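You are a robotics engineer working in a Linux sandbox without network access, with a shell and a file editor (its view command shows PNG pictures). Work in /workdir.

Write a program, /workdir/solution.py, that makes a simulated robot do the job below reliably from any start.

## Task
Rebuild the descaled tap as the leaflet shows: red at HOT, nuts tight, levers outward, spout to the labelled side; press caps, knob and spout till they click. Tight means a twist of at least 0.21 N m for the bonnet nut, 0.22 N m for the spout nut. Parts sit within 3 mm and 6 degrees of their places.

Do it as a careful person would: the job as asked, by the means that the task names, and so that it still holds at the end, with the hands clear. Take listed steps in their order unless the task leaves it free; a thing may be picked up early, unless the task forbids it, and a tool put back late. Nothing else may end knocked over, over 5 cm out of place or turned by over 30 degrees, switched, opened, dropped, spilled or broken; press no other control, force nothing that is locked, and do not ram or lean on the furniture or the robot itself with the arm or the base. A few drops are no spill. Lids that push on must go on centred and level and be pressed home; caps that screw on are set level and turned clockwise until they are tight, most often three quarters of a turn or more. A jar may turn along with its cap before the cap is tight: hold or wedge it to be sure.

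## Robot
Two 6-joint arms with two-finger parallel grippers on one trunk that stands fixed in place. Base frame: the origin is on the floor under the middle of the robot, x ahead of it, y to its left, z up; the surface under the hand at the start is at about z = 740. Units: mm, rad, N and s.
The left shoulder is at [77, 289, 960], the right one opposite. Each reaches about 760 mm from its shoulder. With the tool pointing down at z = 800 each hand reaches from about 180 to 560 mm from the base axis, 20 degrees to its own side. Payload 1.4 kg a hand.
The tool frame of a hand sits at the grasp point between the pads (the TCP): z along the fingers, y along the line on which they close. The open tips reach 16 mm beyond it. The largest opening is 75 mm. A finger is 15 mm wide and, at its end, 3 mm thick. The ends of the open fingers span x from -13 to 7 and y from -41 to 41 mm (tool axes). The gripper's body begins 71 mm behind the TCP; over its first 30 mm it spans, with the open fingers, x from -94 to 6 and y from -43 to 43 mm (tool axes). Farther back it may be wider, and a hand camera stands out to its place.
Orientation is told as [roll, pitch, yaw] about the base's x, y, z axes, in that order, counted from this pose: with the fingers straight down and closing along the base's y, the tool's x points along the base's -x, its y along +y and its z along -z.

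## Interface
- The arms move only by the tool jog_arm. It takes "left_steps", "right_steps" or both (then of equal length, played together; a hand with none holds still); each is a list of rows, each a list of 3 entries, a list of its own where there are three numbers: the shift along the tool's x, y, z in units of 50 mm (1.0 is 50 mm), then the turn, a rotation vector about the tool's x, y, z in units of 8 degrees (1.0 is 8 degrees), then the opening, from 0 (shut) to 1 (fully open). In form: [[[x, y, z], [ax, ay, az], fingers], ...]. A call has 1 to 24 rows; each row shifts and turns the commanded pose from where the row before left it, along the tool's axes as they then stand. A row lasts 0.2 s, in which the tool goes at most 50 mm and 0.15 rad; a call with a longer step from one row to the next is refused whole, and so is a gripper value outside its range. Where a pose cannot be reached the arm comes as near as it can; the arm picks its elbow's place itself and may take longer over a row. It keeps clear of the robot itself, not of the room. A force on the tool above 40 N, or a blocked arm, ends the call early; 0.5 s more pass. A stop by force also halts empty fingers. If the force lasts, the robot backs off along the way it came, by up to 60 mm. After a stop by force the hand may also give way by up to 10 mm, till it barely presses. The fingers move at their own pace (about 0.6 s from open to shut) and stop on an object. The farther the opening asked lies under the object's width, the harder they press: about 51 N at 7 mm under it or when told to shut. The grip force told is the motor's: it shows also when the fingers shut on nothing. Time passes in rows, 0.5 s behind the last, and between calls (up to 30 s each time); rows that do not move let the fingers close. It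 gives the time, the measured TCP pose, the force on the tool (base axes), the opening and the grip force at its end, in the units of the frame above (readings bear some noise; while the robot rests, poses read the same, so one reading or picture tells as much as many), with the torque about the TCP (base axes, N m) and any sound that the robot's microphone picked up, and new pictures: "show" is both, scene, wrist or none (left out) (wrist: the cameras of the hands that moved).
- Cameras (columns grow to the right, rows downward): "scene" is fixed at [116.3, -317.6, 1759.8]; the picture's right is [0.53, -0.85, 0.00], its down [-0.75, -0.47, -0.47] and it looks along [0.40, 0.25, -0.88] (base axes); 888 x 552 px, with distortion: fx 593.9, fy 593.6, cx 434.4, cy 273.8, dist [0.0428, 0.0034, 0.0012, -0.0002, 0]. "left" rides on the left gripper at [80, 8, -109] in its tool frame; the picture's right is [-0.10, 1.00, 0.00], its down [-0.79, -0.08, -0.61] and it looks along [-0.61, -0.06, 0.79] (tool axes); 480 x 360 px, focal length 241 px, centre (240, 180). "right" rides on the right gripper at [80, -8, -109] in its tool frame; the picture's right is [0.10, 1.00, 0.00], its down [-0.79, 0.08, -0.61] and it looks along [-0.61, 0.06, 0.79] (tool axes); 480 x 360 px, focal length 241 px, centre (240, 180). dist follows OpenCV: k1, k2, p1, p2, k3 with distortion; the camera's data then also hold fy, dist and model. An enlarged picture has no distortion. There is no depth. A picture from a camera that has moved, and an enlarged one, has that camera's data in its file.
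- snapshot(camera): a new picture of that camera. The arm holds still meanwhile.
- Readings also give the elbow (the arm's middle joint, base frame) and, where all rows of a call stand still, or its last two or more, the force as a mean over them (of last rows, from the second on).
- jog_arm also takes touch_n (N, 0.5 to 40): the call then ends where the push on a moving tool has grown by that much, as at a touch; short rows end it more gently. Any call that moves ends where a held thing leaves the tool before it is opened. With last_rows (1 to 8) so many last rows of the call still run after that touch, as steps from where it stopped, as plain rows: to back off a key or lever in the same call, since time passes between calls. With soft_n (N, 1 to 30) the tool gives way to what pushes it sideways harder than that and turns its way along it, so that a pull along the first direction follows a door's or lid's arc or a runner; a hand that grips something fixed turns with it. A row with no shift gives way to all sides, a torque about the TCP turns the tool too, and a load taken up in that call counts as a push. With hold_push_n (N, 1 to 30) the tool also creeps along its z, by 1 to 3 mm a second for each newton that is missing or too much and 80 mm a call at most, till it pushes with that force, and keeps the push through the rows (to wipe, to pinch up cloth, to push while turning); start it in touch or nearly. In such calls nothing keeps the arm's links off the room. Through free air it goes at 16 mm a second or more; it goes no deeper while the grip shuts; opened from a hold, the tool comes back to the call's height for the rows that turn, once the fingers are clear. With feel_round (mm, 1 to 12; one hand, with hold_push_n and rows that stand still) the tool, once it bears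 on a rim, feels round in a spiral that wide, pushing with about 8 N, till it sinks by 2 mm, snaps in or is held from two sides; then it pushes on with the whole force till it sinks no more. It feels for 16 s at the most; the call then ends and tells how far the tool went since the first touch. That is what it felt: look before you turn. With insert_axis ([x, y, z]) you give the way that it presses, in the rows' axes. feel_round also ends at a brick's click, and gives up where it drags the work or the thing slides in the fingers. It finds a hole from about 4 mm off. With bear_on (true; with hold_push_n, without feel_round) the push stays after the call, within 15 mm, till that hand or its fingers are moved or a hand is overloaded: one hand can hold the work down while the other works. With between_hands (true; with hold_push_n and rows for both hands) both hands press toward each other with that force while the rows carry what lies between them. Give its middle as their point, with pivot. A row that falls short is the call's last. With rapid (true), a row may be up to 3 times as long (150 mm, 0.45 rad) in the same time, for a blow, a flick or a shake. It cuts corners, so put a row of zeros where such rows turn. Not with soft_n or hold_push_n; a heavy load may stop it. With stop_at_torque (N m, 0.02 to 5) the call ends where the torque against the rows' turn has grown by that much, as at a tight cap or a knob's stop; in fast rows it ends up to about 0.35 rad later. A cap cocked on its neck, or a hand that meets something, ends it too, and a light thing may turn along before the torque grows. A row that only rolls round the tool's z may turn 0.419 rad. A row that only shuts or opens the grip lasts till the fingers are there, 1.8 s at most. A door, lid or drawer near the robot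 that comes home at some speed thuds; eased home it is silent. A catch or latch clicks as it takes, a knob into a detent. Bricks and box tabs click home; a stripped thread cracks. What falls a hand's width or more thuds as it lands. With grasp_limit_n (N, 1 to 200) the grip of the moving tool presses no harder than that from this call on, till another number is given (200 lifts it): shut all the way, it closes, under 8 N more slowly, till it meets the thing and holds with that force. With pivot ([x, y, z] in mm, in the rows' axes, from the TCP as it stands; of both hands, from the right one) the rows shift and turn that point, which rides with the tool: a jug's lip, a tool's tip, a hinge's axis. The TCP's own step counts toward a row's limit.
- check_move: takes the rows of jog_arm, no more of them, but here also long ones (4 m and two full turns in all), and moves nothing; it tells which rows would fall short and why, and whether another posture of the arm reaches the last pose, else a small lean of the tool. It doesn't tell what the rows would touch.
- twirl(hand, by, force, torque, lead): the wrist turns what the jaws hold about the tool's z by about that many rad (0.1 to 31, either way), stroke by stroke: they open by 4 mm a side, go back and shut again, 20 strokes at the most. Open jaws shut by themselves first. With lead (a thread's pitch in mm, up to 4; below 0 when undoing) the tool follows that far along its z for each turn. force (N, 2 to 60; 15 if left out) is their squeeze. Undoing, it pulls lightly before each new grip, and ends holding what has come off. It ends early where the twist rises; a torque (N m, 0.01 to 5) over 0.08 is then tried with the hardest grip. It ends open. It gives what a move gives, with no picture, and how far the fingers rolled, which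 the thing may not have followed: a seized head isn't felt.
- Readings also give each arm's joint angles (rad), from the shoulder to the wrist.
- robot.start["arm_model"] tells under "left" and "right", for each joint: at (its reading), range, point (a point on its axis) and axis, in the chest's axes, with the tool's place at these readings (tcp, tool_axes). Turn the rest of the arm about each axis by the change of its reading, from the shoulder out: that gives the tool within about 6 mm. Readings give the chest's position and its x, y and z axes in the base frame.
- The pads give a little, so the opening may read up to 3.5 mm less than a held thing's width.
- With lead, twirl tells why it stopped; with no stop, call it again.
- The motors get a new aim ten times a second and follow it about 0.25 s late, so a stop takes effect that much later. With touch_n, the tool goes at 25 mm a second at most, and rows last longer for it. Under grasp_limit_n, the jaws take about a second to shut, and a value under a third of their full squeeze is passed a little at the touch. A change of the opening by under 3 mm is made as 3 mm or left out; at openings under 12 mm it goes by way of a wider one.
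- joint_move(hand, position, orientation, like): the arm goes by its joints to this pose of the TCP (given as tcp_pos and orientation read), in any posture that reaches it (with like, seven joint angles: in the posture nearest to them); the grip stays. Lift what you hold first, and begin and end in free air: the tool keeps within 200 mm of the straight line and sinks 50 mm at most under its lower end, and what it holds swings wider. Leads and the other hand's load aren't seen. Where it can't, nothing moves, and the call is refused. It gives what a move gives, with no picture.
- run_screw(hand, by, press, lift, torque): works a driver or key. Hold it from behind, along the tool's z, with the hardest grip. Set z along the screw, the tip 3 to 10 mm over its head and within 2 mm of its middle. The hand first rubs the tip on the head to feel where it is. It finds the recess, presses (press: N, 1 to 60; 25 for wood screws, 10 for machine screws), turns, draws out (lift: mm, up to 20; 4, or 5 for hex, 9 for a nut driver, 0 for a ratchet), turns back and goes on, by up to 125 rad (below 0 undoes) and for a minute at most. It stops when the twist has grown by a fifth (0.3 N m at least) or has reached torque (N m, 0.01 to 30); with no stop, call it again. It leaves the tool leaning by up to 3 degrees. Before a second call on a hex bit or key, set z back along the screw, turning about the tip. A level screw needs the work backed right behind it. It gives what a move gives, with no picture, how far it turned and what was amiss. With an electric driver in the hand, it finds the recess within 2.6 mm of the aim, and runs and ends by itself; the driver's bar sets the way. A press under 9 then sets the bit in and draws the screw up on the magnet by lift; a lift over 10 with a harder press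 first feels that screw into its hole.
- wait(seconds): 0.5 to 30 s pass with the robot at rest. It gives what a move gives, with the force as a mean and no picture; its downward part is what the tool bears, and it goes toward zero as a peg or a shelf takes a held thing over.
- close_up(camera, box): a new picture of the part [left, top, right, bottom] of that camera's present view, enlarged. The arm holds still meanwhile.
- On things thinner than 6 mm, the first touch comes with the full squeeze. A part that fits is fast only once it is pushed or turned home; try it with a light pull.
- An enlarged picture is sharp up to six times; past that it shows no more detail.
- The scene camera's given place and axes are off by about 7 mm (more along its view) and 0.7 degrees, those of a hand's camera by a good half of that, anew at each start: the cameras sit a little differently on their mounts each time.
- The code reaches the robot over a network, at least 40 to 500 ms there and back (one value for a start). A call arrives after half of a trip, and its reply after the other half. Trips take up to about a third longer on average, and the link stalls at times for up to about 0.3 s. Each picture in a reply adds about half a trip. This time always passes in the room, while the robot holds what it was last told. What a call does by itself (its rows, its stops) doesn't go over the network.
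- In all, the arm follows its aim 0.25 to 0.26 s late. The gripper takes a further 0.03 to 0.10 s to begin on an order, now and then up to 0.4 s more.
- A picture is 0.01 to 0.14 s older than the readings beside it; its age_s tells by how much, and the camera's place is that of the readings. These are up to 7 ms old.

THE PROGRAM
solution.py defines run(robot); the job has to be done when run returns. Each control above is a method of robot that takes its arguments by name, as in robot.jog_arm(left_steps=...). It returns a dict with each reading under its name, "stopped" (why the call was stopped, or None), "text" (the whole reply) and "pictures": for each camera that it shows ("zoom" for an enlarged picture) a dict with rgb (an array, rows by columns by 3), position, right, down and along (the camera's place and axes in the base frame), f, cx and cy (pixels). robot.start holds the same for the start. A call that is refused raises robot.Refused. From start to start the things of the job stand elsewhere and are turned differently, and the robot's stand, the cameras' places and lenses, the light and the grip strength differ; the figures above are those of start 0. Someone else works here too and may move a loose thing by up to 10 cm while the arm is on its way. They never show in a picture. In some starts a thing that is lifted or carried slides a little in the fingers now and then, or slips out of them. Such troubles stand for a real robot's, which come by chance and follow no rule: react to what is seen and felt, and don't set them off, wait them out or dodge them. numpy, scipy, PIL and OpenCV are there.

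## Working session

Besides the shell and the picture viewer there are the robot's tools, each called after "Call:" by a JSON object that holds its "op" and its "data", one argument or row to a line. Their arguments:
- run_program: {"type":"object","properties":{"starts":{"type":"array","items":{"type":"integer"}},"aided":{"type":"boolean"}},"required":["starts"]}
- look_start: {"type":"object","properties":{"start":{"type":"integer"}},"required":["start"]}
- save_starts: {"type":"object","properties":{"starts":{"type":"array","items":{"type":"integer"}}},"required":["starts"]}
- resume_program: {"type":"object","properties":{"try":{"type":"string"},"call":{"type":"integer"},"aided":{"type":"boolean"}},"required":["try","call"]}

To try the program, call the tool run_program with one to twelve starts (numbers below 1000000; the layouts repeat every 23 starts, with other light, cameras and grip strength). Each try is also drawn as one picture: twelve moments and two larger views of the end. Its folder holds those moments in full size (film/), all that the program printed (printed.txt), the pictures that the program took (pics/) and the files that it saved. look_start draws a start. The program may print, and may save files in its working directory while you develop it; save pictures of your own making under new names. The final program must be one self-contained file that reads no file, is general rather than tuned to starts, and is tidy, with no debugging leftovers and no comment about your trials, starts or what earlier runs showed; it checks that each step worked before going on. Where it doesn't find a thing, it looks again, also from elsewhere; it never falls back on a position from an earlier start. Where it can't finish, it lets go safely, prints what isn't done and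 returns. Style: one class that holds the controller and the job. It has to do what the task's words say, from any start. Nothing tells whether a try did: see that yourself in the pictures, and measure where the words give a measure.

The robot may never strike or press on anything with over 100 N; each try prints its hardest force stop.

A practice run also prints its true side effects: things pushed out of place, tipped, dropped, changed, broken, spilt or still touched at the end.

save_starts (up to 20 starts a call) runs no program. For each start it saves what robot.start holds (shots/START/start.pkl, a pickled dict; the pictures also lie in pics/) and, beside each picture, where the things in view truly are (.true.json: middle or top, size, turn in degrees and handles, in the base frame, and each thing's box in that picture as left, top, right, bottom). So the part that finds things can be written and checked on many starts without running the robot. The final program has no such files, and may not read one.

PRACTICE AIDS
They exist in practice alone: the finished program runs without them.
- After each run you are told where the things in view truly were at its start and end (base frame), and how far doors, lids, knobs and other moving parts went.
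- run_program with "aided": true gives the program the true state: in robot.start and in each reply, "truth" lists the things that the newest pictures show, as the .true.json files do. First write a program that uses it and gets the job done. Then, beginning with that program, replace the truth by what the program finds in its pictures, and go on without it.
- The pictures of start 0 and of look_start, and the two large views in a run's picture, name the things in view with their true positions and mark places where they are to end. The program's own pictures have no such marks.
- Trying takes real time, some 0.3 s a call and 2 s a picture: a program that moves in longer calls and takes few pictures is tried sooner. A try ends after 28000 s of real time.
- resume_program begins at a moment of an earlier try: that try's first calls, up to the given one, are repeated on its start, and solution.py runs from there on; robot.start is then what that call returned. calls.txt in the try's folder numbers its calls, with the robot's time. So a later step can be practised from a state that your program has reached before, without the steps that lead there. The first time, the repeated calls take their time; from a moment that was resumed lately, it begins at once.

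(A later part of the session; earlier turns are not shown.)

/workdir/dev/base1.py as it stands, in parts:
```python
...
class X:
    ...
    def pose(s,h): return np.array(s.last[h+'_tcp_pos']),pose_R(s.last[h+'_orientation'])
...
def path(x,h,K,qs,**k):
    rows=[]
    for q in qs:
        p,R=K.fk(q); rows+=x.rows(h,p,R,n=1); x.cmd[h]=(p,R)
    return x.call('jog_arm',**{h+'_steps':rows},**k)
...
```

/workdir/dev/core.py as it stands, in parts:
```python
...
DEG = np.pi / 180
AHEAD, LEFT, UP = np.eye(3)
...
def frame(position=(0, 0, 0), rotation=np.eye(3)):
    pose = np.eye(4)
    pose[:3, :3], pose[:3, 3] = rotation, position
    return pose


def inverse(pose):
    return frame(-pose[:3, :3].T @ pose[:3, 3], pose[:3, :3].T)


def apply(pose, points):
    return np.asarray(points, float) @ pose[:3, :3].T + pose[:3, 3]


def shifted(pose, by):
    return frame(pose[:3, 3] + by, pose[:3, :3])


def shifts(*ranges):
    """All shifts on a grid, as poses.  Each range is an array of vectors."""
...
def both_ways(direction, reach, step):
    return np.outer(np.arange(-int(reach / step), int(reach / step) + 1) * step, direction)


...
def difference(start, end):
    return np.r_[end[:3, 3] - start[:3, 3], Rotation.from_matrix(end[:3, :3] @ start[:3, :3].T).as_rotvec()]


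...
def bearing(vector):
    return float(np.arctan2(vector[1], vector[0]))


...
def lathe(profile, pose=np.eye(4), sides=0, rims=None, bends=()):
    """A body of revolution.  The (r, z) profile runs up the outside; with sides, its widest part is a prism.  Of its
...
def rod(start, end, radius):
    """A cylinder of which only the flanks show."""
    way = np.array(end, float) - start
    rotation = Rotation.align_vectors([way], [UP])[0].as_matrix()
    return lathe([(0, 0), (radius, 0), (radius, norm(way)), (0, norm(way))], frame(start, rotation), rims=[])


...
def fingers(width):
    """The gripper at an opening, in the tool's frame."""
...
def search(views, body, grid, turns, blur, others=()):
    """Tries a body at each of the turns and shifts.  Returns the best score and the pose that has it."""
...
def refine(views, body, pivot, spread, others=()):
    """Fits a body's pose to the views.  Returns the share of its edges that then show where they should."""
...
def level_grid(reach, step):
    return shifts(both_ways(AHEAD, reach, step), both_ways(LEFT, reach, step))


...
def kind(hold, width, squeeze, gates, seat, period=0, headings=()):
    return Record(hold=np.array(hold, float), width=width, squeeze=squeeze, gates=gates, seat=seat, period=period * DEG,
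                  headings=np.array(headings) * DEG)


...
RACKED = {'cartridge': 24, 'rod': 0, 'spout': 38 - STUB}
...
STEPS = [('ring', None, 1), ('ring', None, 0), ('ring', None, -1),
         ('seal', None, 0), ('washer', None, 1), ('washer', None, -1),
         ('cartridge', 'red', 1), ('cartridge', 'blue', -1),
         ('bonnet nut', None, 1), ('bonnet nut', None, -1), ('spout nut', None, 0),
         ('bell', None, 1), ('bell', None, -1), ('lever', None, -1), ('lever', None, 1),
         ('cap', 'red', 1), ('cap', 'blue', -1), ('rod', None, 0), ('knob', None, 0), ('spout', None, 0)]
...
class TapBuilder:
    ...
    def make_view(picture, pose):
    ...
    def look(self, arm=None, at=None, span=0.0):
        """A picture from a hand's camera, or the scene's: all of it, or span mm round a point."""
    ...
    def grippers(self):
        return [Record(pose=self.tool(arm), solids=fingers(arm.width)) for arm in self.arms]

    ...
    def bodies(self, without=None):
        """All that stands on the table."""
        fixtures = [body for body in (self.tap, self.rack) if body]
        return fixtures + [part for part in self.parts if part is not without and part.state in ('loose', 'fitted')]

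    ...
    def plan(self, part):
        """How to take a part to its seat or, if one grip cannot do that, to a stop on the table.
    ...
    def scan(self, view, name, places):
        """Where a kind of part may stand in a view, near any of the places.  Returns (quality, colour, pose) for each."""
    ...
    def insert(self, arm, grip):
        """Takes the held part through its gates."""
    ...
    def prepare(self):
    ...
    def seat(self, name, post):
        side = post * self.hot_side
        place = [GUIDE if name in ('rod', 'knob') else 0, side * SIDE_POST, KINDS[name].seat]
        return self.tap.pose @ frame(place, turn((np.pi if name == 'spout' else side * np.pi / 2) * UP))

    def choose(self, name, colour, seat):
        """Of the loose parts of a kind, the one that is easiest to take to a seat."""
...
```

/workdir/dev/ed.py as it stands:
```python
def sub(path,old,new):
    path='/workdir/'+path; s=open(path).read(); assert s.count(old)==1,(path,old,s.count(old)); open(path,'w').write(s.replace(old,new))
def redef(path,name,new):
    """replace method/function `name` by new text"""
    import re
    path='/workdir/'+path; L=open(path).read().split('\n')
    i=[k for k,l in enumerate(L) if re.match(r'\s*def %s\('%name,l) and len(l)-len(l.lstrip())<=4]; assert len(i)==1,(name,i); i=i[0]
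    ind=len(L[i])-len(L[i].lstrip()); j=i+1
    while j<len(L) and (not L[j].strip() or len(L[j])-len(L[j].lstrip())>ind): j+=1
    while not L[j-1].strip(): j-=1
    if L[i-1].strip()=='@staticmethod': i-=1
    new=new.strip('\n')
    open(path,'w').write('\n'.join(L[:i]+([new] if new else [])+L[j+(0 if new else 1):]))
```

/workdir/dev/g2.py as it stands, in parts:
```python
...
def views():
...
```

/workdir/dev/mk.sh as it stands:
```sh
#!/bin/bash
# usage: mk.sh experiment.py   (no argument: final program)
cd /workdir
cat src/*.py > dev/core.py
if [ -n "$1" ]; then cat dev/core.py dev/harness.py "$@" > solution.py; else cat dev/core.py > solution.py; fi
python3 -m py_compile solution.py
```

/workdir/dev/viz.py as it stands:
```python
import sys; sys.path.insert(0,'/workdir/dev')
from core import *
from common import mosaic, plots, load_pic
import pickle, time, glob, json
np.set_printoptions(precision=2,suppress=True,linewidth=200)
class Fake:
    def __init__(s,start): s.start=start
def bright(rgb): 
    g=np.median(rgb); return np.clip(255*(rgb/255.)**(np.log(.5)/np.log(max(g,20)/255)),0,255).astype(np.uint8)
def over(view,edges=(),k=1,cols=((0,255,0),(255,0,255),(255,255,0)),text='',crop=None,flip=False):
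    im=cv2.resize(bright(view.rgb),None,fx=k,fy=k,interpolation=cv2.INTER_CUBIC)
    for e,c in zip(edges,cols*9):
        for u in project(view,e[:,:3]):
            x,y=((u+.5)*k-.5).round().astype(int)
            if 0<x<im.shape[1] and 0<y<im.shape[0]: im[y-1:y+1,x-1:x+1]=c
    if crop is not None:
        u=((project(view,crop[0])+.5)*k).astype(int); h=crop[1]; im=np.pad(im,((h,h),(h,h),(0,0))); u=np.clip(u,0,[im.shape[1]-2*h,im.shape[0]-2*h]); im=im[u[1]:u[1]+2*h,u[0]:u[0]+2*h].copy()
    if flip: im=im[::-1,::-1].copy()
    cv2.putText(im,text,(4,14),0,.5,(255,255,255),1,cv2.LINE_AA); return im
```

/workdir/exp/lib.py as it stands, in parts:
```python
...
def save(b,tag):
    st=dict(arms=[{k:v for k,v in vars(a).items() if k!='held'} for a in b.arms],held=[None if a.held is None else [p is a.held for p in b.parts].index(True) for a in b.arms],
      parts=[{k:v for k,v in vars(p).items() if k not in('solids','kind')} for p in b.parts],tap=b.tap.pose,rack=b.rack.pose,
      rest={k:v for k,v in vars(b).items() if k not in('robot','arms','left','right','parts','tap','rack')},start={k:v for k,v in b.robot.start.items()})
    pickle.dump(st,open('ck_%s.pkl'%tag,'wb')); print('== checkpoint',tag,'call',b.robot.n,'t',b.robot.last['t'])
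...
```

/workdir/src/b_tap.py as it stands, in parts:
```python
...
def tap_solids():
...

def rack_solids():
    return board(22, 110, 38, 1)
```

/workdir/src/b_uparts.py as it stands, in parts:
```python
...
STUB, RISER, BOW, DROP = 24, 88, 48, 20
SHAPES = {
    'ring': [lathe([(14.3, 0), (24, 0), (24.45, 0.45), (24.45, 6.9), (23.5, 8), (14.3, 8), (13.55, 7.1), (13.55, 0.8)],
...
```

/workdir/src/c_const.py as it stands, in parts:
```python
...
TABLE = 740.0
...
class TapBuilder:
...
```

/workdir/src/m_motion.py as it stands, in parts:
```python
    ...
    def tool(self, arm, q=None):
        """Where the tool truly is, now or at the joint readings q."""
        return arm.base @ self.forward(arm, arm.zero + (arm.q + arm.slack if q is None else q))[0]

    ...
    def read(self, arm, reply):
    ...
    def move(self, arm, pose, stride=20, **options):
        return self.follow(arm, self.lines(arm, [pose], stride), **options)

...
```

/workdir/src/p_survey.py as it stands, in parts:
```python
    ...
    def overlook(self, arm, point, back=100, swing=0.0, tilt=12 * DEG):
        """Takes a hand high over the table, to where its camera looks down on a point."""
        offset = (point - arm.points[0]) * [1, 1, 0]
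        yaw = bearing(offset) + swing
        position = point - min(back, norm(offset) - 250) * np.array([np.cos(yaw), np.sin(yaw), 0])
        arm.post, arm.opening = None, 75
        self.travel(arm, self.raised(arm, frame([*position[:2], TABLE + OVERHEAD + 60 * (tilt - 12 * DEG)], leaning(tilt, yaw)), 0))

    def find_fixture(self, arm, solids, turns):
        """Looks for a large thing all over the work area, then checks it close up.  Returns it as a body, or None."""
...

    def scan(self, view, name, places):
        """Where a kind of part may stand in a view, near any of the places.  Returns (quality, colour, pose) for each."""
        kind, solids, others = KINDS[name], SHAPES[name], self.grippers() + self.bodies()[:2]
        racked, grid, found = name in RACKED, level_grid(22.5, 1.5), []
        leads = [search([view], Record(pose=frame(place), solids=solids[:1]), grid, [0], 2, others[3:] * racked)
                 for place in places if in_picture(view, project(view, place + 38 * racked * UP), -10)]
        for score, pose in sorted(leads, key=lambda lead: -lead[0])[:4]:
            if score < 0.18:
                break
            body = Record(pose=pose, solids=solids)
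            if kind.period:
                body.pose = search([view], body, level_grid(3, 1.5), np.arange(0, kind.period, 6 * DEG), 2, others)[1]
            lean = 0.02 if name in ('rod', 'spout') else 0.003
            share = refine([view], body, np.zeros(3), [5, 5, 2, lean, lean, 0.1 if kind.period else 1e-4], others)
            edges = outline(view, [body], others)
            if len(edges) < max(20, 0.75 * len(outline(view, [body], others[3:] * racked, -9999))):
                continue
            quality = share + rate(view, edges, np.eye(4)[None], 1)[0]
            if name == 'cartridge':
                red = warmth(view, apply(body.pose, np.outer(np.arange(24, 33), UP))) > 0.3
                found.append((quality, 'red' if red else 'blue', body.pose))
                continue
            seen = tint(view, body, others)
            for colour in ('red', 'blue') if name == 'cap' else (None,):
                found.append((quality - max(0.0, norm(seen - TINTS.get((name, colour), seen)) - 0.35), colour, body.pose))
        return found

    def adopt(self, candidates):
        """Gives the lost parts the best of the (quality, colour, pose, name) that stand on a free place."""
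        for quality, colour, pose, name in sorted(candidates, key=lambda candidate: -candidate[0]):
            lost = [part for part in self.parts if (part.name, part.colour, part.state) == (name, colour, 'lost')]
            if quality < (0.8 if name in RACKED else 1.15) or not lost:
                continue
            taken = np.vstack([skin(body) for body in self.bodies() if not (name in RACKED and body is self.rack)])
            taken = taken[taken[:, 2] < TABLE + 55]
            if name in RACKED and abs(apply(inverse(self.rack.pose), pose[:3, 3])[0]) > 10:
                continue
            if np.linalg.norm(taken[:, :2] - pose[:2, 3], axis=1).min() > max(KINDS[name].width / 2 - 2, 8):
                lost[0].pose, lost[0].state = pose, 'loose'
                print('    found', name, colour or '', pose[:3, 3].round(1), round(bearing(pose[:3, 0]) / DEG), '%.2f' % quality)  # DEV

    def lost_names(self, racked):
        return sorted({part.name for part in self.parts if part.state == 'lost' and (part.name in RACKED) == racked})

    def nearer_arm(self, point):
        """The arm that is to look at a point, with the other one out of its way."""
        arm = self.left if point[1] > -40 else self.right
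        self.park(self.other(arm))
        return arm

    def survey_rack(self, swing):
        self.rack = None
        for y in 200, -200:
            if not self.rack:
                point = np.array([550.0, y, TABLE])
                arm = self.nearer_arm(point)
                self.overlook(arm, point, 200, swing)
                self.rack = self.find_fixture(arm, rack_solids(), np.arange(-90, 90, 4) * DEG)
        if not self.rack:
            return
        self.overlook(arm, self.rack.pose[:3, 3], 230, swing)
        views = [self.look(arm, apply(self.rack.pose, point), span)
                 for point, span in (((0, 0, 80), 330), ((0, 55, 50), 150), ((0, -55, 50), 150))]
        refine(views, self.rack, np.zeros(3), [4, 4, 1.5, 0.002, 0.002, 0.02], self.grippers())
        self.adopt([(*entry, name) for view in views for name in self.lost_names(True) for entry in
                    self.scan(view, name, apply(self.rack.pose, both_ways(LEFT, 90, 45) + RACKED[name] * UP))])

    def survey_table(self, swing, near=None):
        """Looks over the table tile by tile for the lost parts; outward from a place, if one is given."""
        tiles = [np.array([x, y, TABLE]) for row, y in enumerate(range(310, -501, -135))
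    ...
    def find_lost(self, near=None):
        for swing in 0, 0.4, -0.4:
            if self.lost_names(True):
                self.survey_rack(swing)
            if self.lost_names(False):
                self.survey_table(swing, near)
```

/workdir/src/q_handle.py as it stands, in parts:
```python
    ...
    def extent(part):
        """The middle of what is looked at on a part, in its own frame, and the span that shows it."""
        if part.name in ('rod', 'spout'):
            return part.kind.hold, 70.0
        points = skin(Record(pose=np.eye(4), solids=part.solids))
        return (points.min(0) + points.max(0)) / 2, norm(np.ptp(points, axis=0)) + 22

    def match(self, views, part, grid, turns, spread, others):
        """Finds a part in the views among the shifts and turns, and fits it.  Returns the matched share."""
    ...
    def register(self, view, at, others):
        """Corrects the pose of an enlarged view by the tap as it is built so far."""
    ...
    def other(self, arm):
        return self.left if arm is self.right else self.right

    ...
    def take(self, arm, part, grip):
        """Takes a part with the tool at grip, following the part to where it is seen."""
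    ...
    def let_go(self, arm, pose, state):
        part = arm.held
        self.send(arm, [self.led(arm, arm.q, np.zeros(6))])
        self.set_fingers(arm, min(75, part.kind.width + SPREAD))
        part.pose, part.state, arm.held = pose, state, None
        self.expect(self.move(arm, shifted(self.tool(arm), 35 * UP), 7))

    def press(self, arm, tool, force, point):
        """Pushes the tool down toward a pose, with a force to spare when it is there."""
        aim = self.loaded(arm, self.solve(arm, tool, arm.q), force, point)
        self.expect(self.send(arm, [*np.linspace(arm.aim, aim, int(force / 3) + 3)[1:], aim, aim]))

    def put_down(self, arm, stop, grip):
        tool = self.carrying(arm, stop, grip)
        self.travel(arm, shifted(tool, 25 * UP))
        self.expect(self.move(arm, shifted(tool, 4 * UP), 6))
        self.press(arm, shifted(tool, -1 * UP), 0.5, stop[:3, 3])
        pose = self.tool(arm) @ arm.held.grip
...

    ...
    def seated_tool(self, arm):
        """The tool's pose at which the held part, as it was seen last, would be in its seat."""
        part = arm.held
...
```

View /workdir/m1.png

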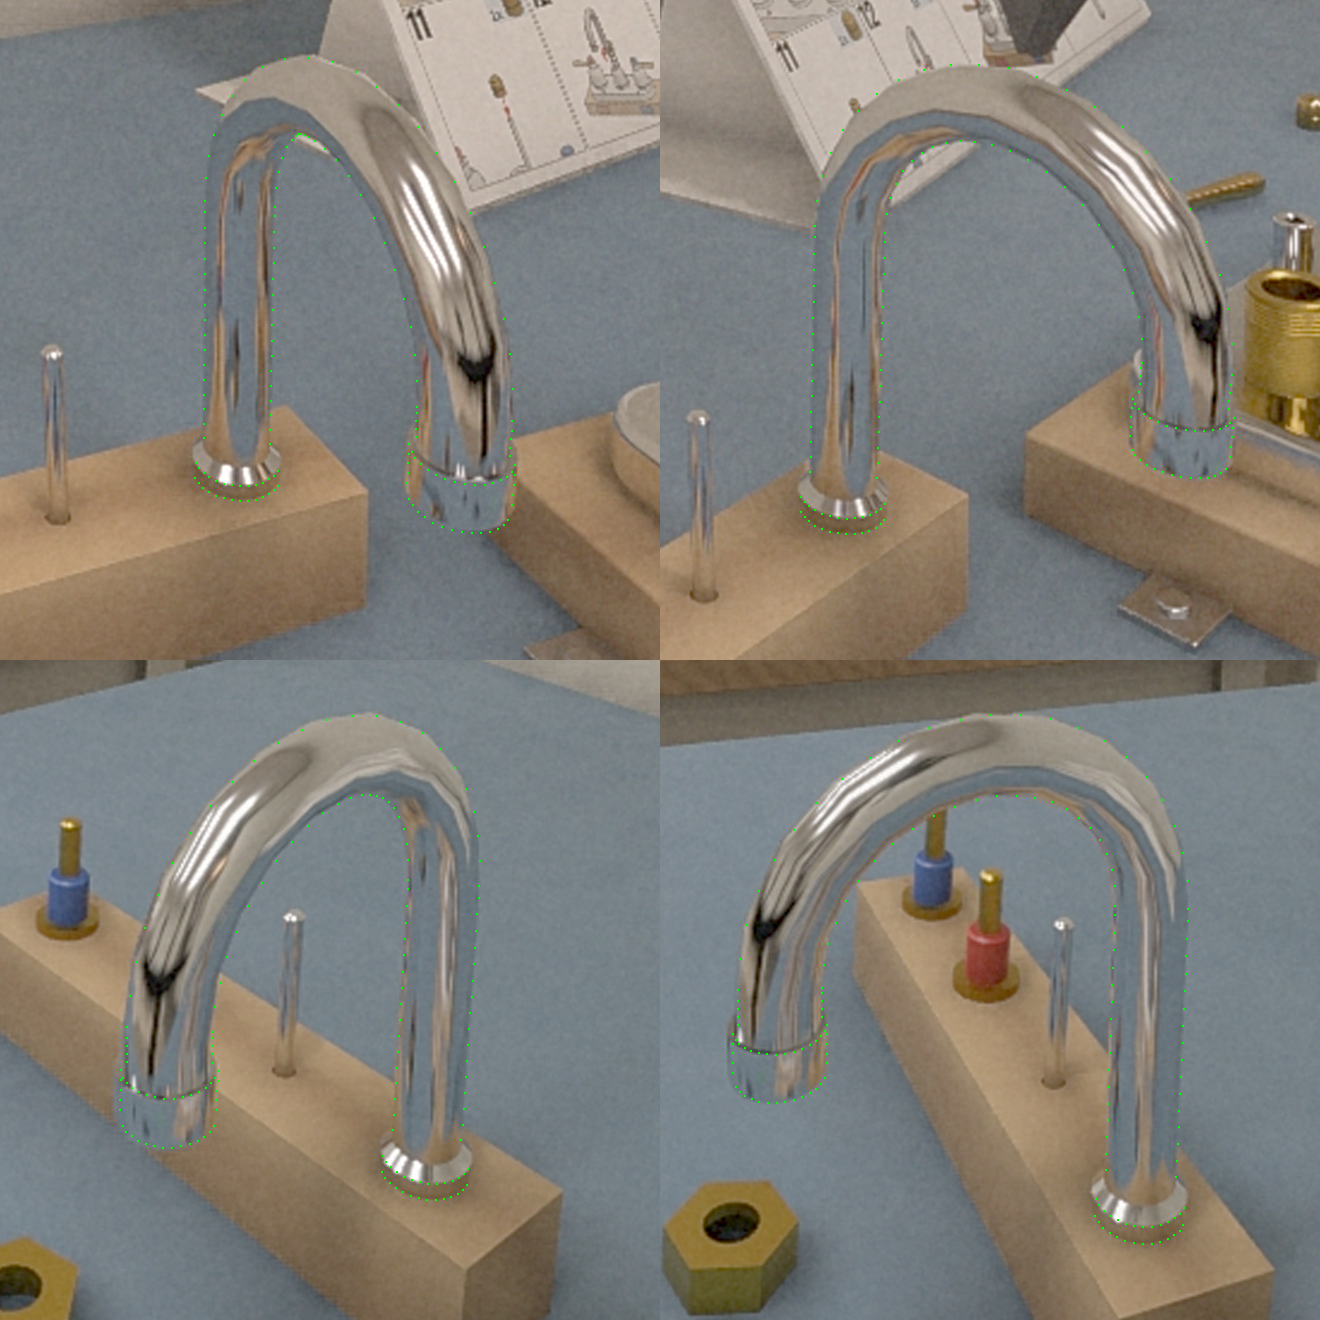

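```bash
cd /workdir && cat > /tmp/e.py <<'E'
import sys; sys.path.insert(0,'/workdir/dev')
from ed import *
s=open('/workdir/src/b_uparts.py').read()
i=s.index("SHAPES = {")
s='''

STUB, RISER, BOW, DROP = 24, 85.5, 48, 20.5


def spout_solids():
    angles = np.linspace(0, np.pi, 11)
    bow = np.column_stack([BOW * (1 - np.cos(angles)), 0 * angles, STUB + RISER + BOW * np.sin(angles)])
    riser = lathe([(0, 0), (3.7, 0), (4.7, 1), (4.7, STUB), (12.45, STUB), (12.45, STUB + 5), (9.4, STUB + 9),
                   (9.4, STUB + RISER), (0, STUB + RISER)], rims=[1, 2, 4, 5, 6])
    outlet = lathe([(0, -DROP), (10.6, -DROP), (10.6, 11.6 - DROP), (9.4, 11.6 - DROP), (9.4, 0), (0, 0)], frame(bow[-1]),
                   rims=[1, 2])
    return [riser, outlet] + [rod(a, b, 9.4) for a, b in zip(bow, bow[1:])]


'''+s[i:]
open('/workdir/src/b_uparts.py','w').write(s)
sub('src/b_tap.py','\n\n\n\ndef rack_solids','\n\n\ndef rack_solids')
E
python3 /tmp/e.py; dev/mk.sh; cat > dev/r3.py <<'E'
from viz import *
import sys, core
core.OUT={}
def full(v):
    w=TapBuilder.make_view(dict(rgb=v.rgb,f=v.f,cx=v.centre[0]+.5,cy=v.centre[1]+.5),v.pose); w.grain=v.grain; return w
for st in (2,4,8):
  L=pickle.load(open('runs/015_start%s/log.pkl'%st,'rb')); V=L['out']['v']
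  b=TapBuilder(Fake(L['start'])); b.tap=Record(pose=L['out']['tap'],solids=tap_solids())
  for i in (2,5,8,14):
    b.grippers=lambda:[Record(pose=V[i][2],solids=fingers(75)),Record(pose=frame([0,0,0]),solids=fingers(75))]
    b.rack=Record(pose=L['out']['tap']@frame([65,290,0]),solids=rack_solids()); views=[full(V[i+k][1]) for k in range(3)]
    b.rack.pose=search(views[:1],b.rack,level_grid(20,1.5),[0],2,b.grippers())[1]
    s=refine(views,b.rack,np.zeros(3),[4,4,1.5,.002,.002,.02],b.grippers()); print(st,i,'rack %.2f'%s,b.rack.pose[:3,3]); t=time.time()
    for name in RACKED:
        out=[]
        for k,v in enumerate(views):
            out+=['%d:%.2f%s(%.0f,%.0f%s)'%(k,q,(c or ' ')[0],*apply(inverse(b.rack.pose),p[:3,3])[:2],',%.0f'%(bearing(p[:3,0])/DEG) if name=='spout' else '') for q,c,p in b.scan(v,name,apply(b.rack.pose,both_ways(LEFT,90,45)+RACKED[name]*UP))]
        print('   ',name,' '.join(out))
  print(time.time()-t)
E
python3 dev/r3.py
```

```text
2 2 rack 0.94 [576.54 191.79 739.15]
    cartridge 0:1.45b(1,85) 0:1.44r(2,29) 0:0.97b(-1,-82) 0:0.82r(-4,-68) 1:1.70b(-1,85) 1:1.63r(0,30) 1:0.69b(5,-32) 1:0.66r(1,-20) 2:1.51r(3,29) 2:1.02b(19,-94) 2:0.64r(-1,-68) 2:0.49r(22,22)
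    rod 0:1.20 (3,-76) 0:1.16 (-16,84) 0:1.13 (-19,32) 0:1.04 (-15,-68) 1:1.48 (1,-25) 1:1.04 (-17,32) 1:0.97 (-17,84) 1:1.14 (-7,-23) 2:1.03 (20,-85) 2:1.27 (-17,33) 2:1.18 (-2,-25) 2:1.17 (-3,-24)
    spout 0:1.52 (2,-80,-179) 0:0.41 (-2,84,0) 0:0.86 (0,-68,-166) 0:0.51 (-3,30,-114) 2:1.48 (4,-81,-179) 2:0.90 (3,-70,-169) 2:0.50 (-3,31,-113)
2 5 rack 0.80 [579.19 193.62 737.54]
    cartridge 0:1.53b(-0,84) 0:1.45r(1,28) 0:0.92r(-3,-76) 0:0.87r(-6,-69) 1:1.73b(-3,86) 1:1.64r(-2,30) 1:1.10b(-0,-80) 1:0.91r(-6,-67) 2:1.57r(0,29) 2:1.01b(-2,-79) 2:0.86r(-6,-68) 2:0.85r(9,23)
    rod 0:1.13 (24,-105) 0:1.13 (-17,92) 0:1.11 (-17,40) 0:1.03 (-7,-66) 1:0.98 (-17,93) 1:1.06 (-15,39) 1:1.10 (-0,-25) 1:1.07 (-14,-70) 2:1.05 (10,-94) 2:1.13 (-16,40) 2:0.91 (-16,-65) 2:1.04 (-2,-23)
    spout 0:1.39 (-1,-78,-179) 0:0.61 (-5,88,-115) 0:1.11 (-0,-66,-165) 0:0.59 (-3,34,-88) 2:1.42 (1,-80,-179) 2:1.08 (3,-71,-165) 2:0.53 (-3,34,-88) 2:0.50 (17,24,-36)
2 8 rack 0.91 [575.91 190.18 742.6 ]
    cartridge 0:1.44b(1,85) 0:1.30r(1,30) 0:0.92r(23,-97) 0:0.75r(-20,22) 1:1.71b(0,85) 1:1.61r(1,30) 1:0.69r(2,-20) 1:0.76r(3,-31) 2:1.50b(2,85) 2:1.45r(2,30) 2:1.14b(23,-97) 2:0.67r(-23,20)
    rod 0:1.08 (22,-91) 0:1.08 (-18,77) 0:1.00 (-18,25) 0:1.22 (-3,-26) 1:1.50 (-1,-25) 1:1.07 (-16,77) 1:0.98 (-17,25) 1:0.68 (-24,22) 2:1.19 (25,-93) 2:1.28 (-4,-26) 2:0.99 (-18,76) 2:1.23 (-16,24)
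    spout 0:1.01 (16,-94,169) 0:0.88 (29,-64,-169) 0:0.50 (-2,28,-93) 2:0.96 (11,-95,168) 2:0.83 (22,-65,-169) 2:0.45 (-2,30,-99)
2 14 rack 0.94 [577.9  189.03 748.51]
    cartridge 0:1.45b(1,86) 0:1.06b(-2,-81) 0:1.05r(-12,17) 0:1.01b(-5,23) 1:1.70b(1,86) 1:0.86r(6,37) 1:0.89b(-10,22) 1:0.63b(5,-27) 2:1.52b(2,87) 2:1.03b(-12,20) 2:1.01r(1,27) 2:0.97b(-1,-81)
    rod 0:1.32 (21,-67) 0:1.33 (21,-67) 0:1.24 (-15,6) 0:1.15 (3,24) 1:1.31 (-3,-29) 1:1.21 (-17,62) 1:1.35 (1,-25) 1:1.25 (-15,64) 2:1.29 (23,-65) 2:1.26 (-16,5) 2:1.23 (17,-69) 2:1.09 (3,24)
    spout 0:1.58 (3,-78,-180) 0:0.82 (22,-61,169) 0:0.74 (-25,-0,36) 0:0.87 (2,26,-131) 1:0.79 (-5,-60,-179) 2:1.59 (4,-77,180) 2:0.87 (25,-59,168) 2:0.67 (-22,5,35) 2:0.76 (4,28,-131)
8.772444009780884
4 2 rack 0.92 [574.64 191.63 740.99]
    cartridge 0:1.54b(2,84) 0:1.52r(2,29) 0:0.89b(1,-83) 0:0.77r(-14,-68) 1:1.70b(-2,84) 1:1.67r(-1,29) 1:0.71b(4,-33) 1:0.74r(4,-22) 2:1.58r(1,29) 2:1.05b(5,-81) 2:0.70b(0,-68) 2:0.55r(22,22)
    rod 0:1.32 (18,-84) 0:1.09 (-18,84) 0:1.06 (-19,32) 0:1.17 (-1,-25) 1:1.46 (2,-26) 1:1.05 (-17,31) 1:1.04 (-18,84) 1:1.07 (-12,-21) 2:1.23 (23,-86) 2:1.29 (-1,-25) 2:1.09 (-19,32) 2:1.00 (-6,-24)
    spout 0:1.47 (1,-80,-179) 0:0.43 (0,84,0) 0:0.98 (5,-71,-169) 0:0.52 (-5,30,-88) 2:1.42 (3,-81,-179) 2:0.88 (-1,-68,-161) 2:0.46 (-4,30,-89) 2:0.51 (19,-22,-118)
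4 5 rack 0.72 [579.28 194.97 738.81]
    cartridge 0:1.64b(-2,85) 0:1.43r(0,28) 0:0.92r(-1,-79) 0:0.99r(-5,-69) 1:1.70b(-5,86) 1:1.62r(-3,31) 1:1.05b(2,-84) 1:0.87r(-6,-68) 2:1.59r(-2,30) 2:1.10b(-2,-79) 2:0.88r(-8,-67) 2:0.85r(6,24)
    rod 0:1.10 (-18,92) 0:0.97 (17,-97) 0:1.04 (-8,-67) 0:1.02 (-17,39) 1:0.86 (-16,89) 1:1.01 (-20,-67) 1:1.01 (-15,37) 1:1.14 (-16,-69) 2:0.92 (17,-96) 2:1.14 (-15,39) 2:0.81 (-21,-63) 2:1.13 (-3,-24)
    spout 0:1.45 (0,-79,-179) 0:0.48 (-3,86,-26) 0:1.39 (-6,-73,-180) 0:0.60 (-0,29,-87) 2:1.45 (2,-81,-178) 2:1.13 (-10,-70,-179) 2:0.53 (-1,31,-90) 2:0.54 (19,22,-142)
4 8 rack 0.76 [576.52 193.67 738.27]
    cartridge 0:1.47b(1,84) 0:1.08r(17,-100) 0:1.41r(2,28) 0:1.19r(-3,26) 1:1.69b(-3,82) 1:1.60r(-2,26) 1:0.77b(7,-23) 1:0.85r(3,-23) 2:1.59b(0,83) 2:1.16r(22,-101) 2:1.47r(2,27) 2:1.17r(-1,27)
    rod 0:1.12 (13,-107) 0:1.09 (-14,74) 0:1.04 (-15,22) 0:1.15 (-14,24) 1:1.55 (2,-27) 1:0.91 (-13,76) 1:0.98 (-14,23) 1:1.01 (-14,23) 2:1.31 (21,-97) 2:1.31 (-1,-29) 2:1.07 (-14,75) 2:1.22 (-14,24)
    spout 0:1.10 (17,-93,175) 0:0.51 (-2,27,-98) 0:0.89 (21,-70,-169) 2:1.00 (16,-101,169) 2:0.86 (22,-70,-169) 2:0.49 (-3,25,-100)
4 14 rack 0.96 [585.82 183.24 748.15]
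    cartridge 0:1.46b(1,87) 0:1.03r(-9,18) 0:0.99b(-5,22) 0:0.97b(-1,-80) 1:1.72b(0,85) 1:0.82b(9,39) 1:0.94b(-11,20) 1:0.65r(4,-28) 2:1.51b(1,87) 2:1.04r(-10,17) 2:1.02b(-6,21) 2:0.93b(-2,-80)
    rod 0:1.17 (-21,6) 0:1.12 (23,-66) 0:1.13 (22,39) 0:1.13 (21,-67) 1:1.44 (-2,-27) 1:1.20 (-18,62) 1:1.17 (-16,64) 1:1.46 (0,-25) 2:1.22 (-21,7) 2:1.17 (22,40) 2:1.17 (22,-66) 2:1.15 (20,-67)
    spout 0:1.46 (-3,-81,180) 0:0.75 (-7,19,47) 0:0.73 (-2,23,47) 0:0.74 (-4,78,20) 2:1.23 (4,-78,179) 2:0.70 (3,27,45) 2:0.87 (-29,-3,45) 2:0.82 (26,-58,168)
8.094211339950562
8 2 rack 0.97 [576.96 188.18 740.65]
    cartridge 0:1.50b(2,85) 0:1.47r(2,30) 0:0.89b(-2,-79) 0:0.90r(-9,-69) 1:1.67r(1,30) 1:1.74b(-0,85) 1:0.70b(5,-31) 1:0.68b(5,-20) 2:1.58r(2,30) 2:0.87b(2,-83) 2:0.88b(-15,-67) 2:0.60r(3,-21)
    rod 0:1.26 (20,-84) 0:1.23 (-17,85) 0:1.09 (-20,32) 0:1.08 (-14,-69) 1:1.48 (0,-25) 1:0.99 (-17,85) 1:1.04 (-19,34) 1:1.17 (-6,-23) 2:1.32 (22,-84) 2:1.33 (0,-25) 2:1.10 (-20,33) 2:1.24 (-3,-24)
    spout 0:1.54 (3,-81,-178) 0:0.48 (-5,83,-79) 0:1.03 (5,-70,-169) 0:0.58 (-6,30,-36) 2:1.52 (2,-81,-179) 2:0.93 (1,-64,158) 2:0.47 (-5,30,-35) 2:0.48 (16,22,-83)
8 5 rack 0.91 [579.04 192.56 740.09]
    cartridge 0:1.58b(1,84) 0:1.47r(2,29) 0:1.05r(-3,-75) 0:0.89r(-8,-69) 1:1.75b(-1,85) 1:1.70r(-0,30) 1:1.05r(3,-82) 1:1.04r(-5,-68) 2:1.60r(0,30) 2:1.12r(-0,-79) 2:0.90r(-10,-68) 2:0.65r(6,-23)
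    rod 0:1.15 (-17,92) 0:1.01 (9,-89) 0:1.11 (-9,-65) 0:1.08 (-17,40) 1:0.99 (-17,93) 1:1.21 (-13,-68) 1:1.11 (-15,39) 2:1.22 (17,-97) 2:1.12 (-13,-68) 2:1.24 (-14,39) 2:1.21 (-2,-24)
    spout 0:1.46 (1,-80,-179) 0:1.13 (-5,-75,-178) 0:0.60 (-0,86,-42) 0:0.80 (-5,35,-25) 2:1.52 (1,-79,-179) 2:1.11 (-11,-68,-175) 2:0.70 (-5,36,-30)
8 8 rack 0.78 [575.4  187.99 741.17]
    cartridge 0:1.49b(2,85) 0:1.44r(3,30) 0:1.05r(-8,-94) 0:0.63r(-20,22) 1:1.74b(0,85) 1:1.66r(1,30) 1:0.63b(7,-20) 1:0.70r(3,-30) 2:1.54b(2,86) 2:1.45r(2,30) 2:1.10r(17,-93) 2:0.70r(2,-68)
    rod 0:1.08 (-11,-87) 0:1.17 (-13,78) 0:1.21 (-14,27) 0:1.32 (0,-25) 1:1.50 (1,-25) 1:1.10 (-16,77) 1:1.01 (-15,26) 1:0.82 (-20,24) 2:1.22 (18,-90) 2:1.39 (-1,-25) 2:1.01 (-18,76) 2:1.23 (-16,25)
    spout 0:1.18 (14,-90,0) 0:0.93 (22,-65,-6) 0:0.44 (-3,26,-96) 2:1.19 (16,-92,173) 2:0.86 (20,-67,-6) 2:0.43 (-5,27,-87)
8 14 rack 0.95 [576.49 187.44 746.99]
    cartridge 0:1.42b(0,86) 0:0.95r(-2,21) 0:0.95r(0,22) 0:1.05b(-2,-82) 1:1.72b(1,86) 1:0.80r(9,35) 1:0.84b(-6,23) 1:0.55b(6,-60) 2:1.50b(2,87) 2:0.99b(-4,19) 2:1.02r(-3,22) 2:0.98b(-3,-82)
    rod 0:1.13 (-13,3) 0:1.20 (24,-67) 0:1.05 (22,35) 0:1.18 (9,-78) 1:1.48 (-2,-26) 1:1.28 (-18,62) 1:1.19 (-18,12) 1:1.21 (-16,65) 2:1.21 (-18,5) 2:1.12 (22,-68) 2:1.05 (17,-72) 2:1.05 (9,25)
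    spout 0:1.32 (6,-77,180) 0:0.69 (-25,-5,-68) 0:0.77 (27,-57,168) 0:0.82 (6,26,-132) 2:0.97 (0,-79,179) 2:0.69 (-26,-6,-70) 2:0.80 (26,-58,168) 2:0.82 (6,26,-132)
8.544873237609863
```

```bash
cd /workdir && cat > /tmp/e.py <<'E'
import sys; sys.path.insert(0,'/workdir/dev')
from ed import *
redef('src/p_survey.py','survey_rack','''
    def survey_rack(self, swing):
        for y in 200, -200:
            if not self.rack:
                point = np.array([550.0, y, TABLE])
                arm = self.nearer_arm(point)
                self.overlook(arm, point, 190, swing, 36 * DEG)
                self.rack = self.find_fixture(arm, rack_solids(), np.arange(-90, 90, 4) * DEG)
        if not self.rack:
            return
        arm = self.nearer_arm(self.rack.pose[:3, 3])
        self.overlook(arm, self.rack.pose[:3, 3], 200, swing, 40 * DEG)
        views = [self.look(arm, apply(self.rack.pose, point), span)
                 for point, span in (((0, 0, 80), 330), ((0, 55, 50), 170), ((0, -55, 50), 170))]
        self.match(views, self.rack, level_grid(9, 1.5), [0], [4, 4, 1.5, 0.002, 0.002, 0.02], self.grippers())
        grid = shifts(both_ways(self.rack.pose[:3, 0], 4.5, 1.5), both_ways(self.rack.pose[:3, 1], 15, 1.5))
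        self.adopt([(*entry, name) for view in views for name in self.lost_names(True) for entry in
                    self.scan(view, name, apply(self.rack.pose, both_ways(LEFT, 90, 30) + RACKED[name] * UP), grid)])
''')
sub('src/p_survey.py','def scan(self, view, name, places):','def scan(self, view, name, places, grid=level_grid(22.5, 1.5)):')
sub('src/p_survey.py','racked, grid, found = name in RACKED, level_grid(22.5, 1.5), []','racked, found = name in RACKED, []')
sub('src/p_survey.py','if quality < (0.8 if name in RACKED else 1.15) or not lost:','if quality < 1.2 or not lost:')
sub('src/p_survey.py','''            if name in RACKED and abs(apply(inverse(self.rack.pose), pose[:3, 3])[0]) > 10:
                continue
''','')
sub('src/q_handle.py',"        if part.name in ('rod', 'spout'):\n            return part.kind.hold, 70.0","        if getattr(part, 'name', '') in ('rod', 'spout'):\n            return part.kind.hold, 70.0")
E
python3 /tmp/e.py; cat > exp/e4.py <<'E'
def bring(b,name,colour,post):
    for k in range(6):
        p=b.choose(name,colour,b.seat(name,post)); a,g1,g2,stop=b.plan(p); print('##',p.name,post,a.name,'relay' if stop is not None else '','tilt',round(np.arccos(-g1[2,2])/DEG))
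        try: b.take(a,p,g1)
        except Setback as e:
            print(e)
            if p.state!='lost': raise
            b.find_lost(p.pose[:3,3]); continue
        if stop is None: return a,p,g2
        b.put_down(a,stop,g2)
def fit_simple(b,step):
    a,p,g2=bring(b,*step)
    b.insert(a,g2); seated=b.seated_tool(a)
    if p.name!='washer':
        b.move(a,shifted(seated,1*UP),4); print('    left',difference(seated,b.tool(a))*[1,1,1,57,57,57],a.force)
        b.press(a,seated,3,p.seat[:3,3]); print('    pressed',difference(seated,b.tool(a))*[1,1,1,57,57,57],a.force)
    b.let_go(a,p.seat,'fitted'); check(b,a,p)
def check(b,a,p):
    at=apply(p.seat,b.extent(p)[0]); p.state='loose'
    V=[b.look(e,at,80) for e in (a,b.other(a))]
    for v in V: b.register(v,at,b.grippers()+[p])
    if p.name!='washer':
        s=b.match(V,p,shifts(np.outer(np.arange(-8,32,.5),UP)),[0],[1,1,2,.02,.02,.05 if p.kind.period else 1e-4],b.grippers()+b.bodies(p)); print('    check',difference(p.seat,p.pose)*[1,1,1,57,57,57],'%.2f'%s)
    p.state='fitted'; p.pose=p.seat
E
cat > exp/m.py <<'E'
def main(spy):
    b=TapBuilder(spy); b.prepare(); print('hot',b.hot_side)
    save(b,'cal')
    for i,step in enumerate(STEPS[:8]):
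        fit_simple(b,step); save(b,str(i))
E
dev/mk.sh exp/lib.py exp/e4.py exp/m.py && echo ok
```

```text
ok
```

Call:
{"op": "run_program", "data": {
  "starts": [4,2]
}}

```text
start 4: the program ran to its end; ended at 434 s after 186 calls; force stops 0; side effects: tap trim is still touched; picture: runs/016_start4/film.png
truly, at the start (base frame, mm): trim ring middle [406.0, -224.0, 744.0], turned -99.0 degrees; trim ring middle [378.0, -322.0, 744.0], turned -89.0 degrees; trim ring middle [421.0, -468.0, 744.0], turned -68.0 degrees; seat washer middle [407.0, 106.0, 745.0], turned -110.0 degrees; red cartridge middle [585.0, 220.0, 791.0], turned -90.0 degrees; valve bell middle [456.0, -318.0, 761.0], turned -94.0 degrees; tap lever middle [654.0, -234.0, 746.0], turned -107.0 degrees; seat washer middle [395.0, 159.0, 745.0], turned -57.0 degrees; blue cartridge middle [585.0, 275.0, 791.0], turned -90.0 degrees; valve bell middle [466.0, -394.0, 761.0], turned -99.0 degrees; tap lever middle [647.0, -447.0, 746.0], turned -127.0 degrees; spout seal middle [421.0, 46.0, 745.0], turned -59.0 degrees; lift rod middle [585.0, 165.0, 785.0], turned -90.0 degrees; bonnet nut middle [490.0, 169.0, 747.0], turned -106.0 degrees; red index cap middle [553.0, -404.0, 746.0], turned -92.0 degrees; bonnet nut middle [437.0, 271.0, 747.0], turned -120.0 degrees
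truly, at the end (base frame, mm): trim ring middle [406.0, -224.0, 744.0], turned -99.0 degrees; trim ring middle [519.0, -23.0, 826.0], turned -55.0 degrees; trim ring middle [421.0, -468.0, 744.0], turned -68.0 degrees; seat washer middle [407.0, 106.0, 745.0], turned -110.0 degrees; red cartridge middle [585.0, 220.0, 791.0], turned -90.0 degrees; valve bell middle [456.0, -318.0, 761.0], turned -94.0 degrees; tap lever middle [654.0, -234.0, 746.0], turned -107.0 degrees; seat washer middle [395.0, 159.0, 745.0], turned -57.0 degrees; blue cartridge middle [585.0, 275.0, 791.0], turned -90.0 degrees; valve bell middle [466.0, -394.0, 761.0], turned -99.0 degrees; tap lever middle [647.0, -447.0, 746.0], turned -127.0 degrees; spout seal middle [421.0, 46.0, 745.0], turned -59.0 degrees; lift rod middle [585.0, 165.0, 785.0], turned -90.0 degrees; bonnet nut middle [490.0, 169.0, 747.0], turned -106.0 degrees; red index cap middle [553.0, -404.0, 746.0], turned -92.0 degrees; blue index cap middle [533.0, -327.0, 746.0], turned -83.0 degrees
  0.58 -0.36  0.03  0.48  0.25]
    width 47.7 37.2
    held cam [-0.86 -0.2  -2.31] grip change [-0.55 -0.29  1.59 -0.11  0.3   0.  ] 0.95
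    line_up 80 h 18.6 [  1.46   1.38 -14.65  -0.27   0.25   0.1 ]
    held cam [-0.85 -2.14 -1.48] grip change [ 0.93  0.75 -0.83  0.19 -0.6   0.  ] 0.96
    line_up 80 h 3.8 [-1.08  1.36 -0.   -0.03  0.77 -0.06]
    held cam [-2.81 -0.79 -0.95] grip change [ 0.43  0.3  -0.35  0.32 -0.02 -0.  ] 0.94
    line_up 80 h 3.9 [ 1.47 -1.44 -0.   -0.95  0.47 -0.01]
    held cam [-0.76 -1.54 -0.89] grip change [-0.37 -0.28  0.31 -0.25  0.02  0.  ] 0.95
    line_up 80 h 4.5 [-1.77  1.23 -0.   -0.09  0.99 -0.06]
    held cam [-2.31 -0.9  -1.15] grip change [ 0.19  0.15 -0.16  0.1  -0.03 -0.  ] 0.95
    line_up 80 h 4.6 [ 1.4  -0.55 -0.   -0.74  0.4   0.06]
    held cam [-1.4  -1.91 -1.72] grip change [-0.32 -0.24  0.27 -0.13  0.07 -0.  ] 0.95
    line_up 80 h 4.9 [-0.92  1.01 -0.   -0.23  0.88 -0.05]
    held cam [-3.17 -0.82 -1.6 ] grip change [ 0.47  0.35 -0.39  0.26 -0.1  -0.  ] 0.93
    line_up 80 h 4.2 [ 2.06 -1.07 -0.   -0.9   0.48  0.05]
    held cam [-1.06 -1.85 -1.76] grip change [-0.36 -0.3   0.31 -0.24  0.1   0.  ] 0.95
    line_up 80 h 1.6 [-1.48  1.25 -0.   -0.08  0.88 -0.04]
    held cam [-2.86 -0.86 -1.23] grip change [ 0.39  0.31 -0.32  0.34 -0.28 -0.  ] 0.94
    line_up 80 h 2.6 [ 1.9  -0.93 -0.   -0.96  0.59  0.02]
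    held cam [-1.02 -1.93 -1.62] grip change [-0.37 -0.28  0.32 -0.25  0.08  0.  ] 0.95
    line_up 80 h 1.3 [-1.8   1.36 -0.   -0.16  1.14 -0.04]
    held cam [-2.27 -0.16 -1.07] grip change [ 0.16  0.15 -0.14  0.23  0.   -0.  ] 0.94
    line_up 80 h 1.7 [ 1.42 -2.28 -0.   -1.41  0.78  0.03]
    held cam [-1.4  -1.45 -0.8 ] grip change [ 0.09  0.02  0.03  0.54 -0.83 -0.  ] 0.96
    line_up 80 h 0.6 [ 0.73  2.5   3.36 -1.    2.17  0.  ]
    held cam [-2.14 -0.28 -1.19] grip change [-0.02  0.02  0.02 -0.   -0.    0.  ] 0.97
Traceback (most recent call last):
  File "solution.py", line 1400, in run
    try: main(spy)
         ~~~~^^^^^
  File "solution.py", line 1456, in main
    fit_simple(b,step); save(b,str(i))
    ~~~~~~~~~~^^^^^^^^
  File "solution.py", line 1440, in fit_simple
    b.insert(a,g2); seated=b.seated_tool(a)
    ~~~~~~~~^^^^^^
  File "solution.py", line 1342, in insert
    self.line_up(arm, gate)
    ~~~~~~~~~~~~^^^^^^^^^^^
  File "solution.py", line 1332, in line_up
    raise Setback('it does not line up')
<run_path>.Setback: it does not line up
calls 186 sim t 432.8 real 349 cpu 104

start 2: the program ran to its end; ended at 466 s after 241 calls; force stops 0; side effects: tap trim is still touched; picture: runs/016_start2/film.png
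truly, at the start (base frame, mm): trim ring middle [372.0, -281.0, 744.0], turned -95.0 degrees; trim ring middle [384.0, -354.0, 744.0], turned -68.0 degrees; trim ring middle [389.0, -428.0, 744.0], turned -91.0 degrees; seat washer middle [360.0, 155.0, 745.0], turned -118.0 degrees; red cartridge middle [585.0, 220.0, 791.0], turned -90.0 degrees; valve bell middle [467.0, -313.0, 761.0], turned -100.0 degrees; tap lever middle [640.0, -301.0, 746.0], turned -110.0 degrees; seat washer middle [365.0, 201.0, 745.0], turned -69.0 degrees; blue cartridge middle [585.0, 275.0, 791.0], turned -90.0 degrees; valve bell middle [474.0, -417.0, 761.0], turned -106.0 degrees; tap lever middle [586.0, -469.0, 746.0], turned -95.0 degrees; spout seal middle [362.0, -52.0, 745.0], turned -80.0 degrees; lift rod middle [585.0, 165.0, 785.0], turned -90.0 degrees; bonnet nut middle [474.0, 178.0, 747.0], turned -80.0 degrees; red index cap middle [582.0, -399.0, 746.0], turned -109.0 degrees; bonnet nut middle [459.0, 291.0, 747.0], turned -118.0 degrees
truly, at the end (base frame, mm): trim ring middle [519.0, -25.0, 794.0], turned -68.0 degrees; trim ring middle [519.0, -101.0, 794.0], turned -64.0 degrees; trim ring middle [521.0, -174.0, 829.0], turned -55.0 degrees; seat washer middle [360.0, 155.0, 745.0], turned -118.0 degrees; red cartridge middle [585.0, 220.0, 791.0], turned -90.0 degrees; valve bell middle [467.0, -313.0, 761.0], turned -100.0 degrees; tap lever middle [640.0, -301.0, 746.0], turned -110.0 degrees; seat washer middle [365.0, 201.0, 745.0], turned -69.0 degrees; blue cartridge middle [585.0, 275.0, 791.0], turned -90.0 degrees; valve bell middle [474.0, -417.0, 761.0], turned -106.0 degrees; tap lever middle [586.0, -469.0, 746.0], turned -95.0 degrees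; spout seal middle [362.0, -52.0, 745.0], turned -80.0 degrees; lift rod middle [585.0, 165.0, 785.0], turned -90.0 degrees; red index cap middle [582.0, -399.0, 746.0], turned -109.0 degrees; blue index cap middle [533.0, -345.0, 746.0], turned -70.0 degrees; spout nut middle [432.0, -494.0, 760.0], turned -71.0 degrees
[ 0.09 -0.33  0.39 -0.59  0.21  0.11]
    width 47.4 40.7
    held cam [-1.44  2.55 -1.35] grip change [ 0.4   0.38  0.48 -0.29 -0.46  0.  ] 0.96
    line_up 80 h 13.7 [ 2.14 -2.6  -9.74 -0.16  0.48 -0.11]
    held cam [ 0.34  0.21 -1.35] grip change [-0.06 -0.03  0.01 -0.1  -0.04  0.  ] 0.97
    line_up 80 h 6.0 [-0.97  2.59  0.    1.26  0.51 -0.08]
    held cam [-0.8   1.46 -1.57] grip change [-0.02 -0.01  0.02  0.05  0.09 -0.  ] 0.96
    line_up 80 h 6.1 [ 1.26 -1.35  0.    0.08  0.01 -0.02]
    held cam [-0.25 -0.49 -1.33] grip change [ 0.11  0.05 -0.1  -0.03 -0.1  -0.  ] 0.97
    line_up 80 h 6.3 [-0.29  1.84  0.    1.02  0.4  -0.07]
    held cam [-0.54  1.25 -1.35] grip change [-0.12 -0.04  0.07  0.02  0.08  0.  ] 0.97
    line_up 80 h 6.6 [ 0.59 -2.    0.    0.02  0.22  0.02]
    held cam [-0.34 -0.33 -1.55] grip change [ 0.09  0.02 -0.06 -0.02 -0.06  0.  ] 0.97
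    line_up 80 h 6.7 [-0.48  1.33  0.    0.91  0.45 -0.1 ]
    held cam [-0.7   1.32 -1.35] grip change [-0.12 -0.04  0.09  0.03  0.13  0.  ] 0.98
    line_up 80 h 7.0 [-0.01 -2.29 -3.05  0.02  0.06  0.04]
    held cam [-0.6  -0.23 -2.75] grip change [ 0.03 -0.01 -0.01 -0.    0.05  0.  ] 0.95
    line_up 80 h 3.7 [-0.11  1.38  0.    1.1  -0.07 -0.04]
    held cam [-0.54  1.44 -2.58] grip change [-0.04 -0.02  0.03 -0.02  0.   -0.  ] 0.95
    line_up 80 h 4.0 [-0.12 -1.34  0.    0.43 -0.03 -0.05]
    held cam [-0.86 -0.29 -2.44] grip change [ 0.13  0.05 -0.11 -0.03 -0.06  0.  ] 0.96
    line_up 80 h 4.0 [ 0.14  1.59  0.    1.14 -0.08 -0.1 ]
    held cam [-0.95  1.21 -2.38] grip change [-0.19 -0.06  0.15  0.04  0.15 -0.  ] 0.95
    line_up 80 h 4.3 [ 0.62 -1.47  0.    0.32 -0.29  0.01]
    held cam [-0.51 -0.44 -2.2 ] grip change [ 0.21  0.08 -0.17  0.02 -0.16 -0.  ] 0.95
    line_up 80 h 4.6 [-0.72  2.05  0.    1.21  0.06 -0.05]
    held cam [-0.7   1.33 -2.15] grip change [-0.19 -0.06  0.13  0.01  0.14  0.  ] 0.95
Traceback (most recent call last):
  File "solution.py", line 1400, in run
    try: main(spy)
         ~~~~^^^^^
  File "solution.py", line 1456, in main
    fit_simple(b,step); save(b,str(i))
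    ~~~~~~~~~~^^^^^^^^
  File "solution.py", line 1440, in fit_simple
    b.insert(a,g2); seated=b.seated_tool(a)
    ~~~~~~~~^^^^^^
  File "solution.py", line 1342, in insert
    self.line_up(arm, gate)
    ~~~~~~~~~~~~^^^^^^^^^^^
  File "solution.py", line 1332, in line_up
    raise Setback('it does not line up')
<run_path>.Setback: it does not line up
calls 241 sim t 465.4 real 397 cpu 117
```

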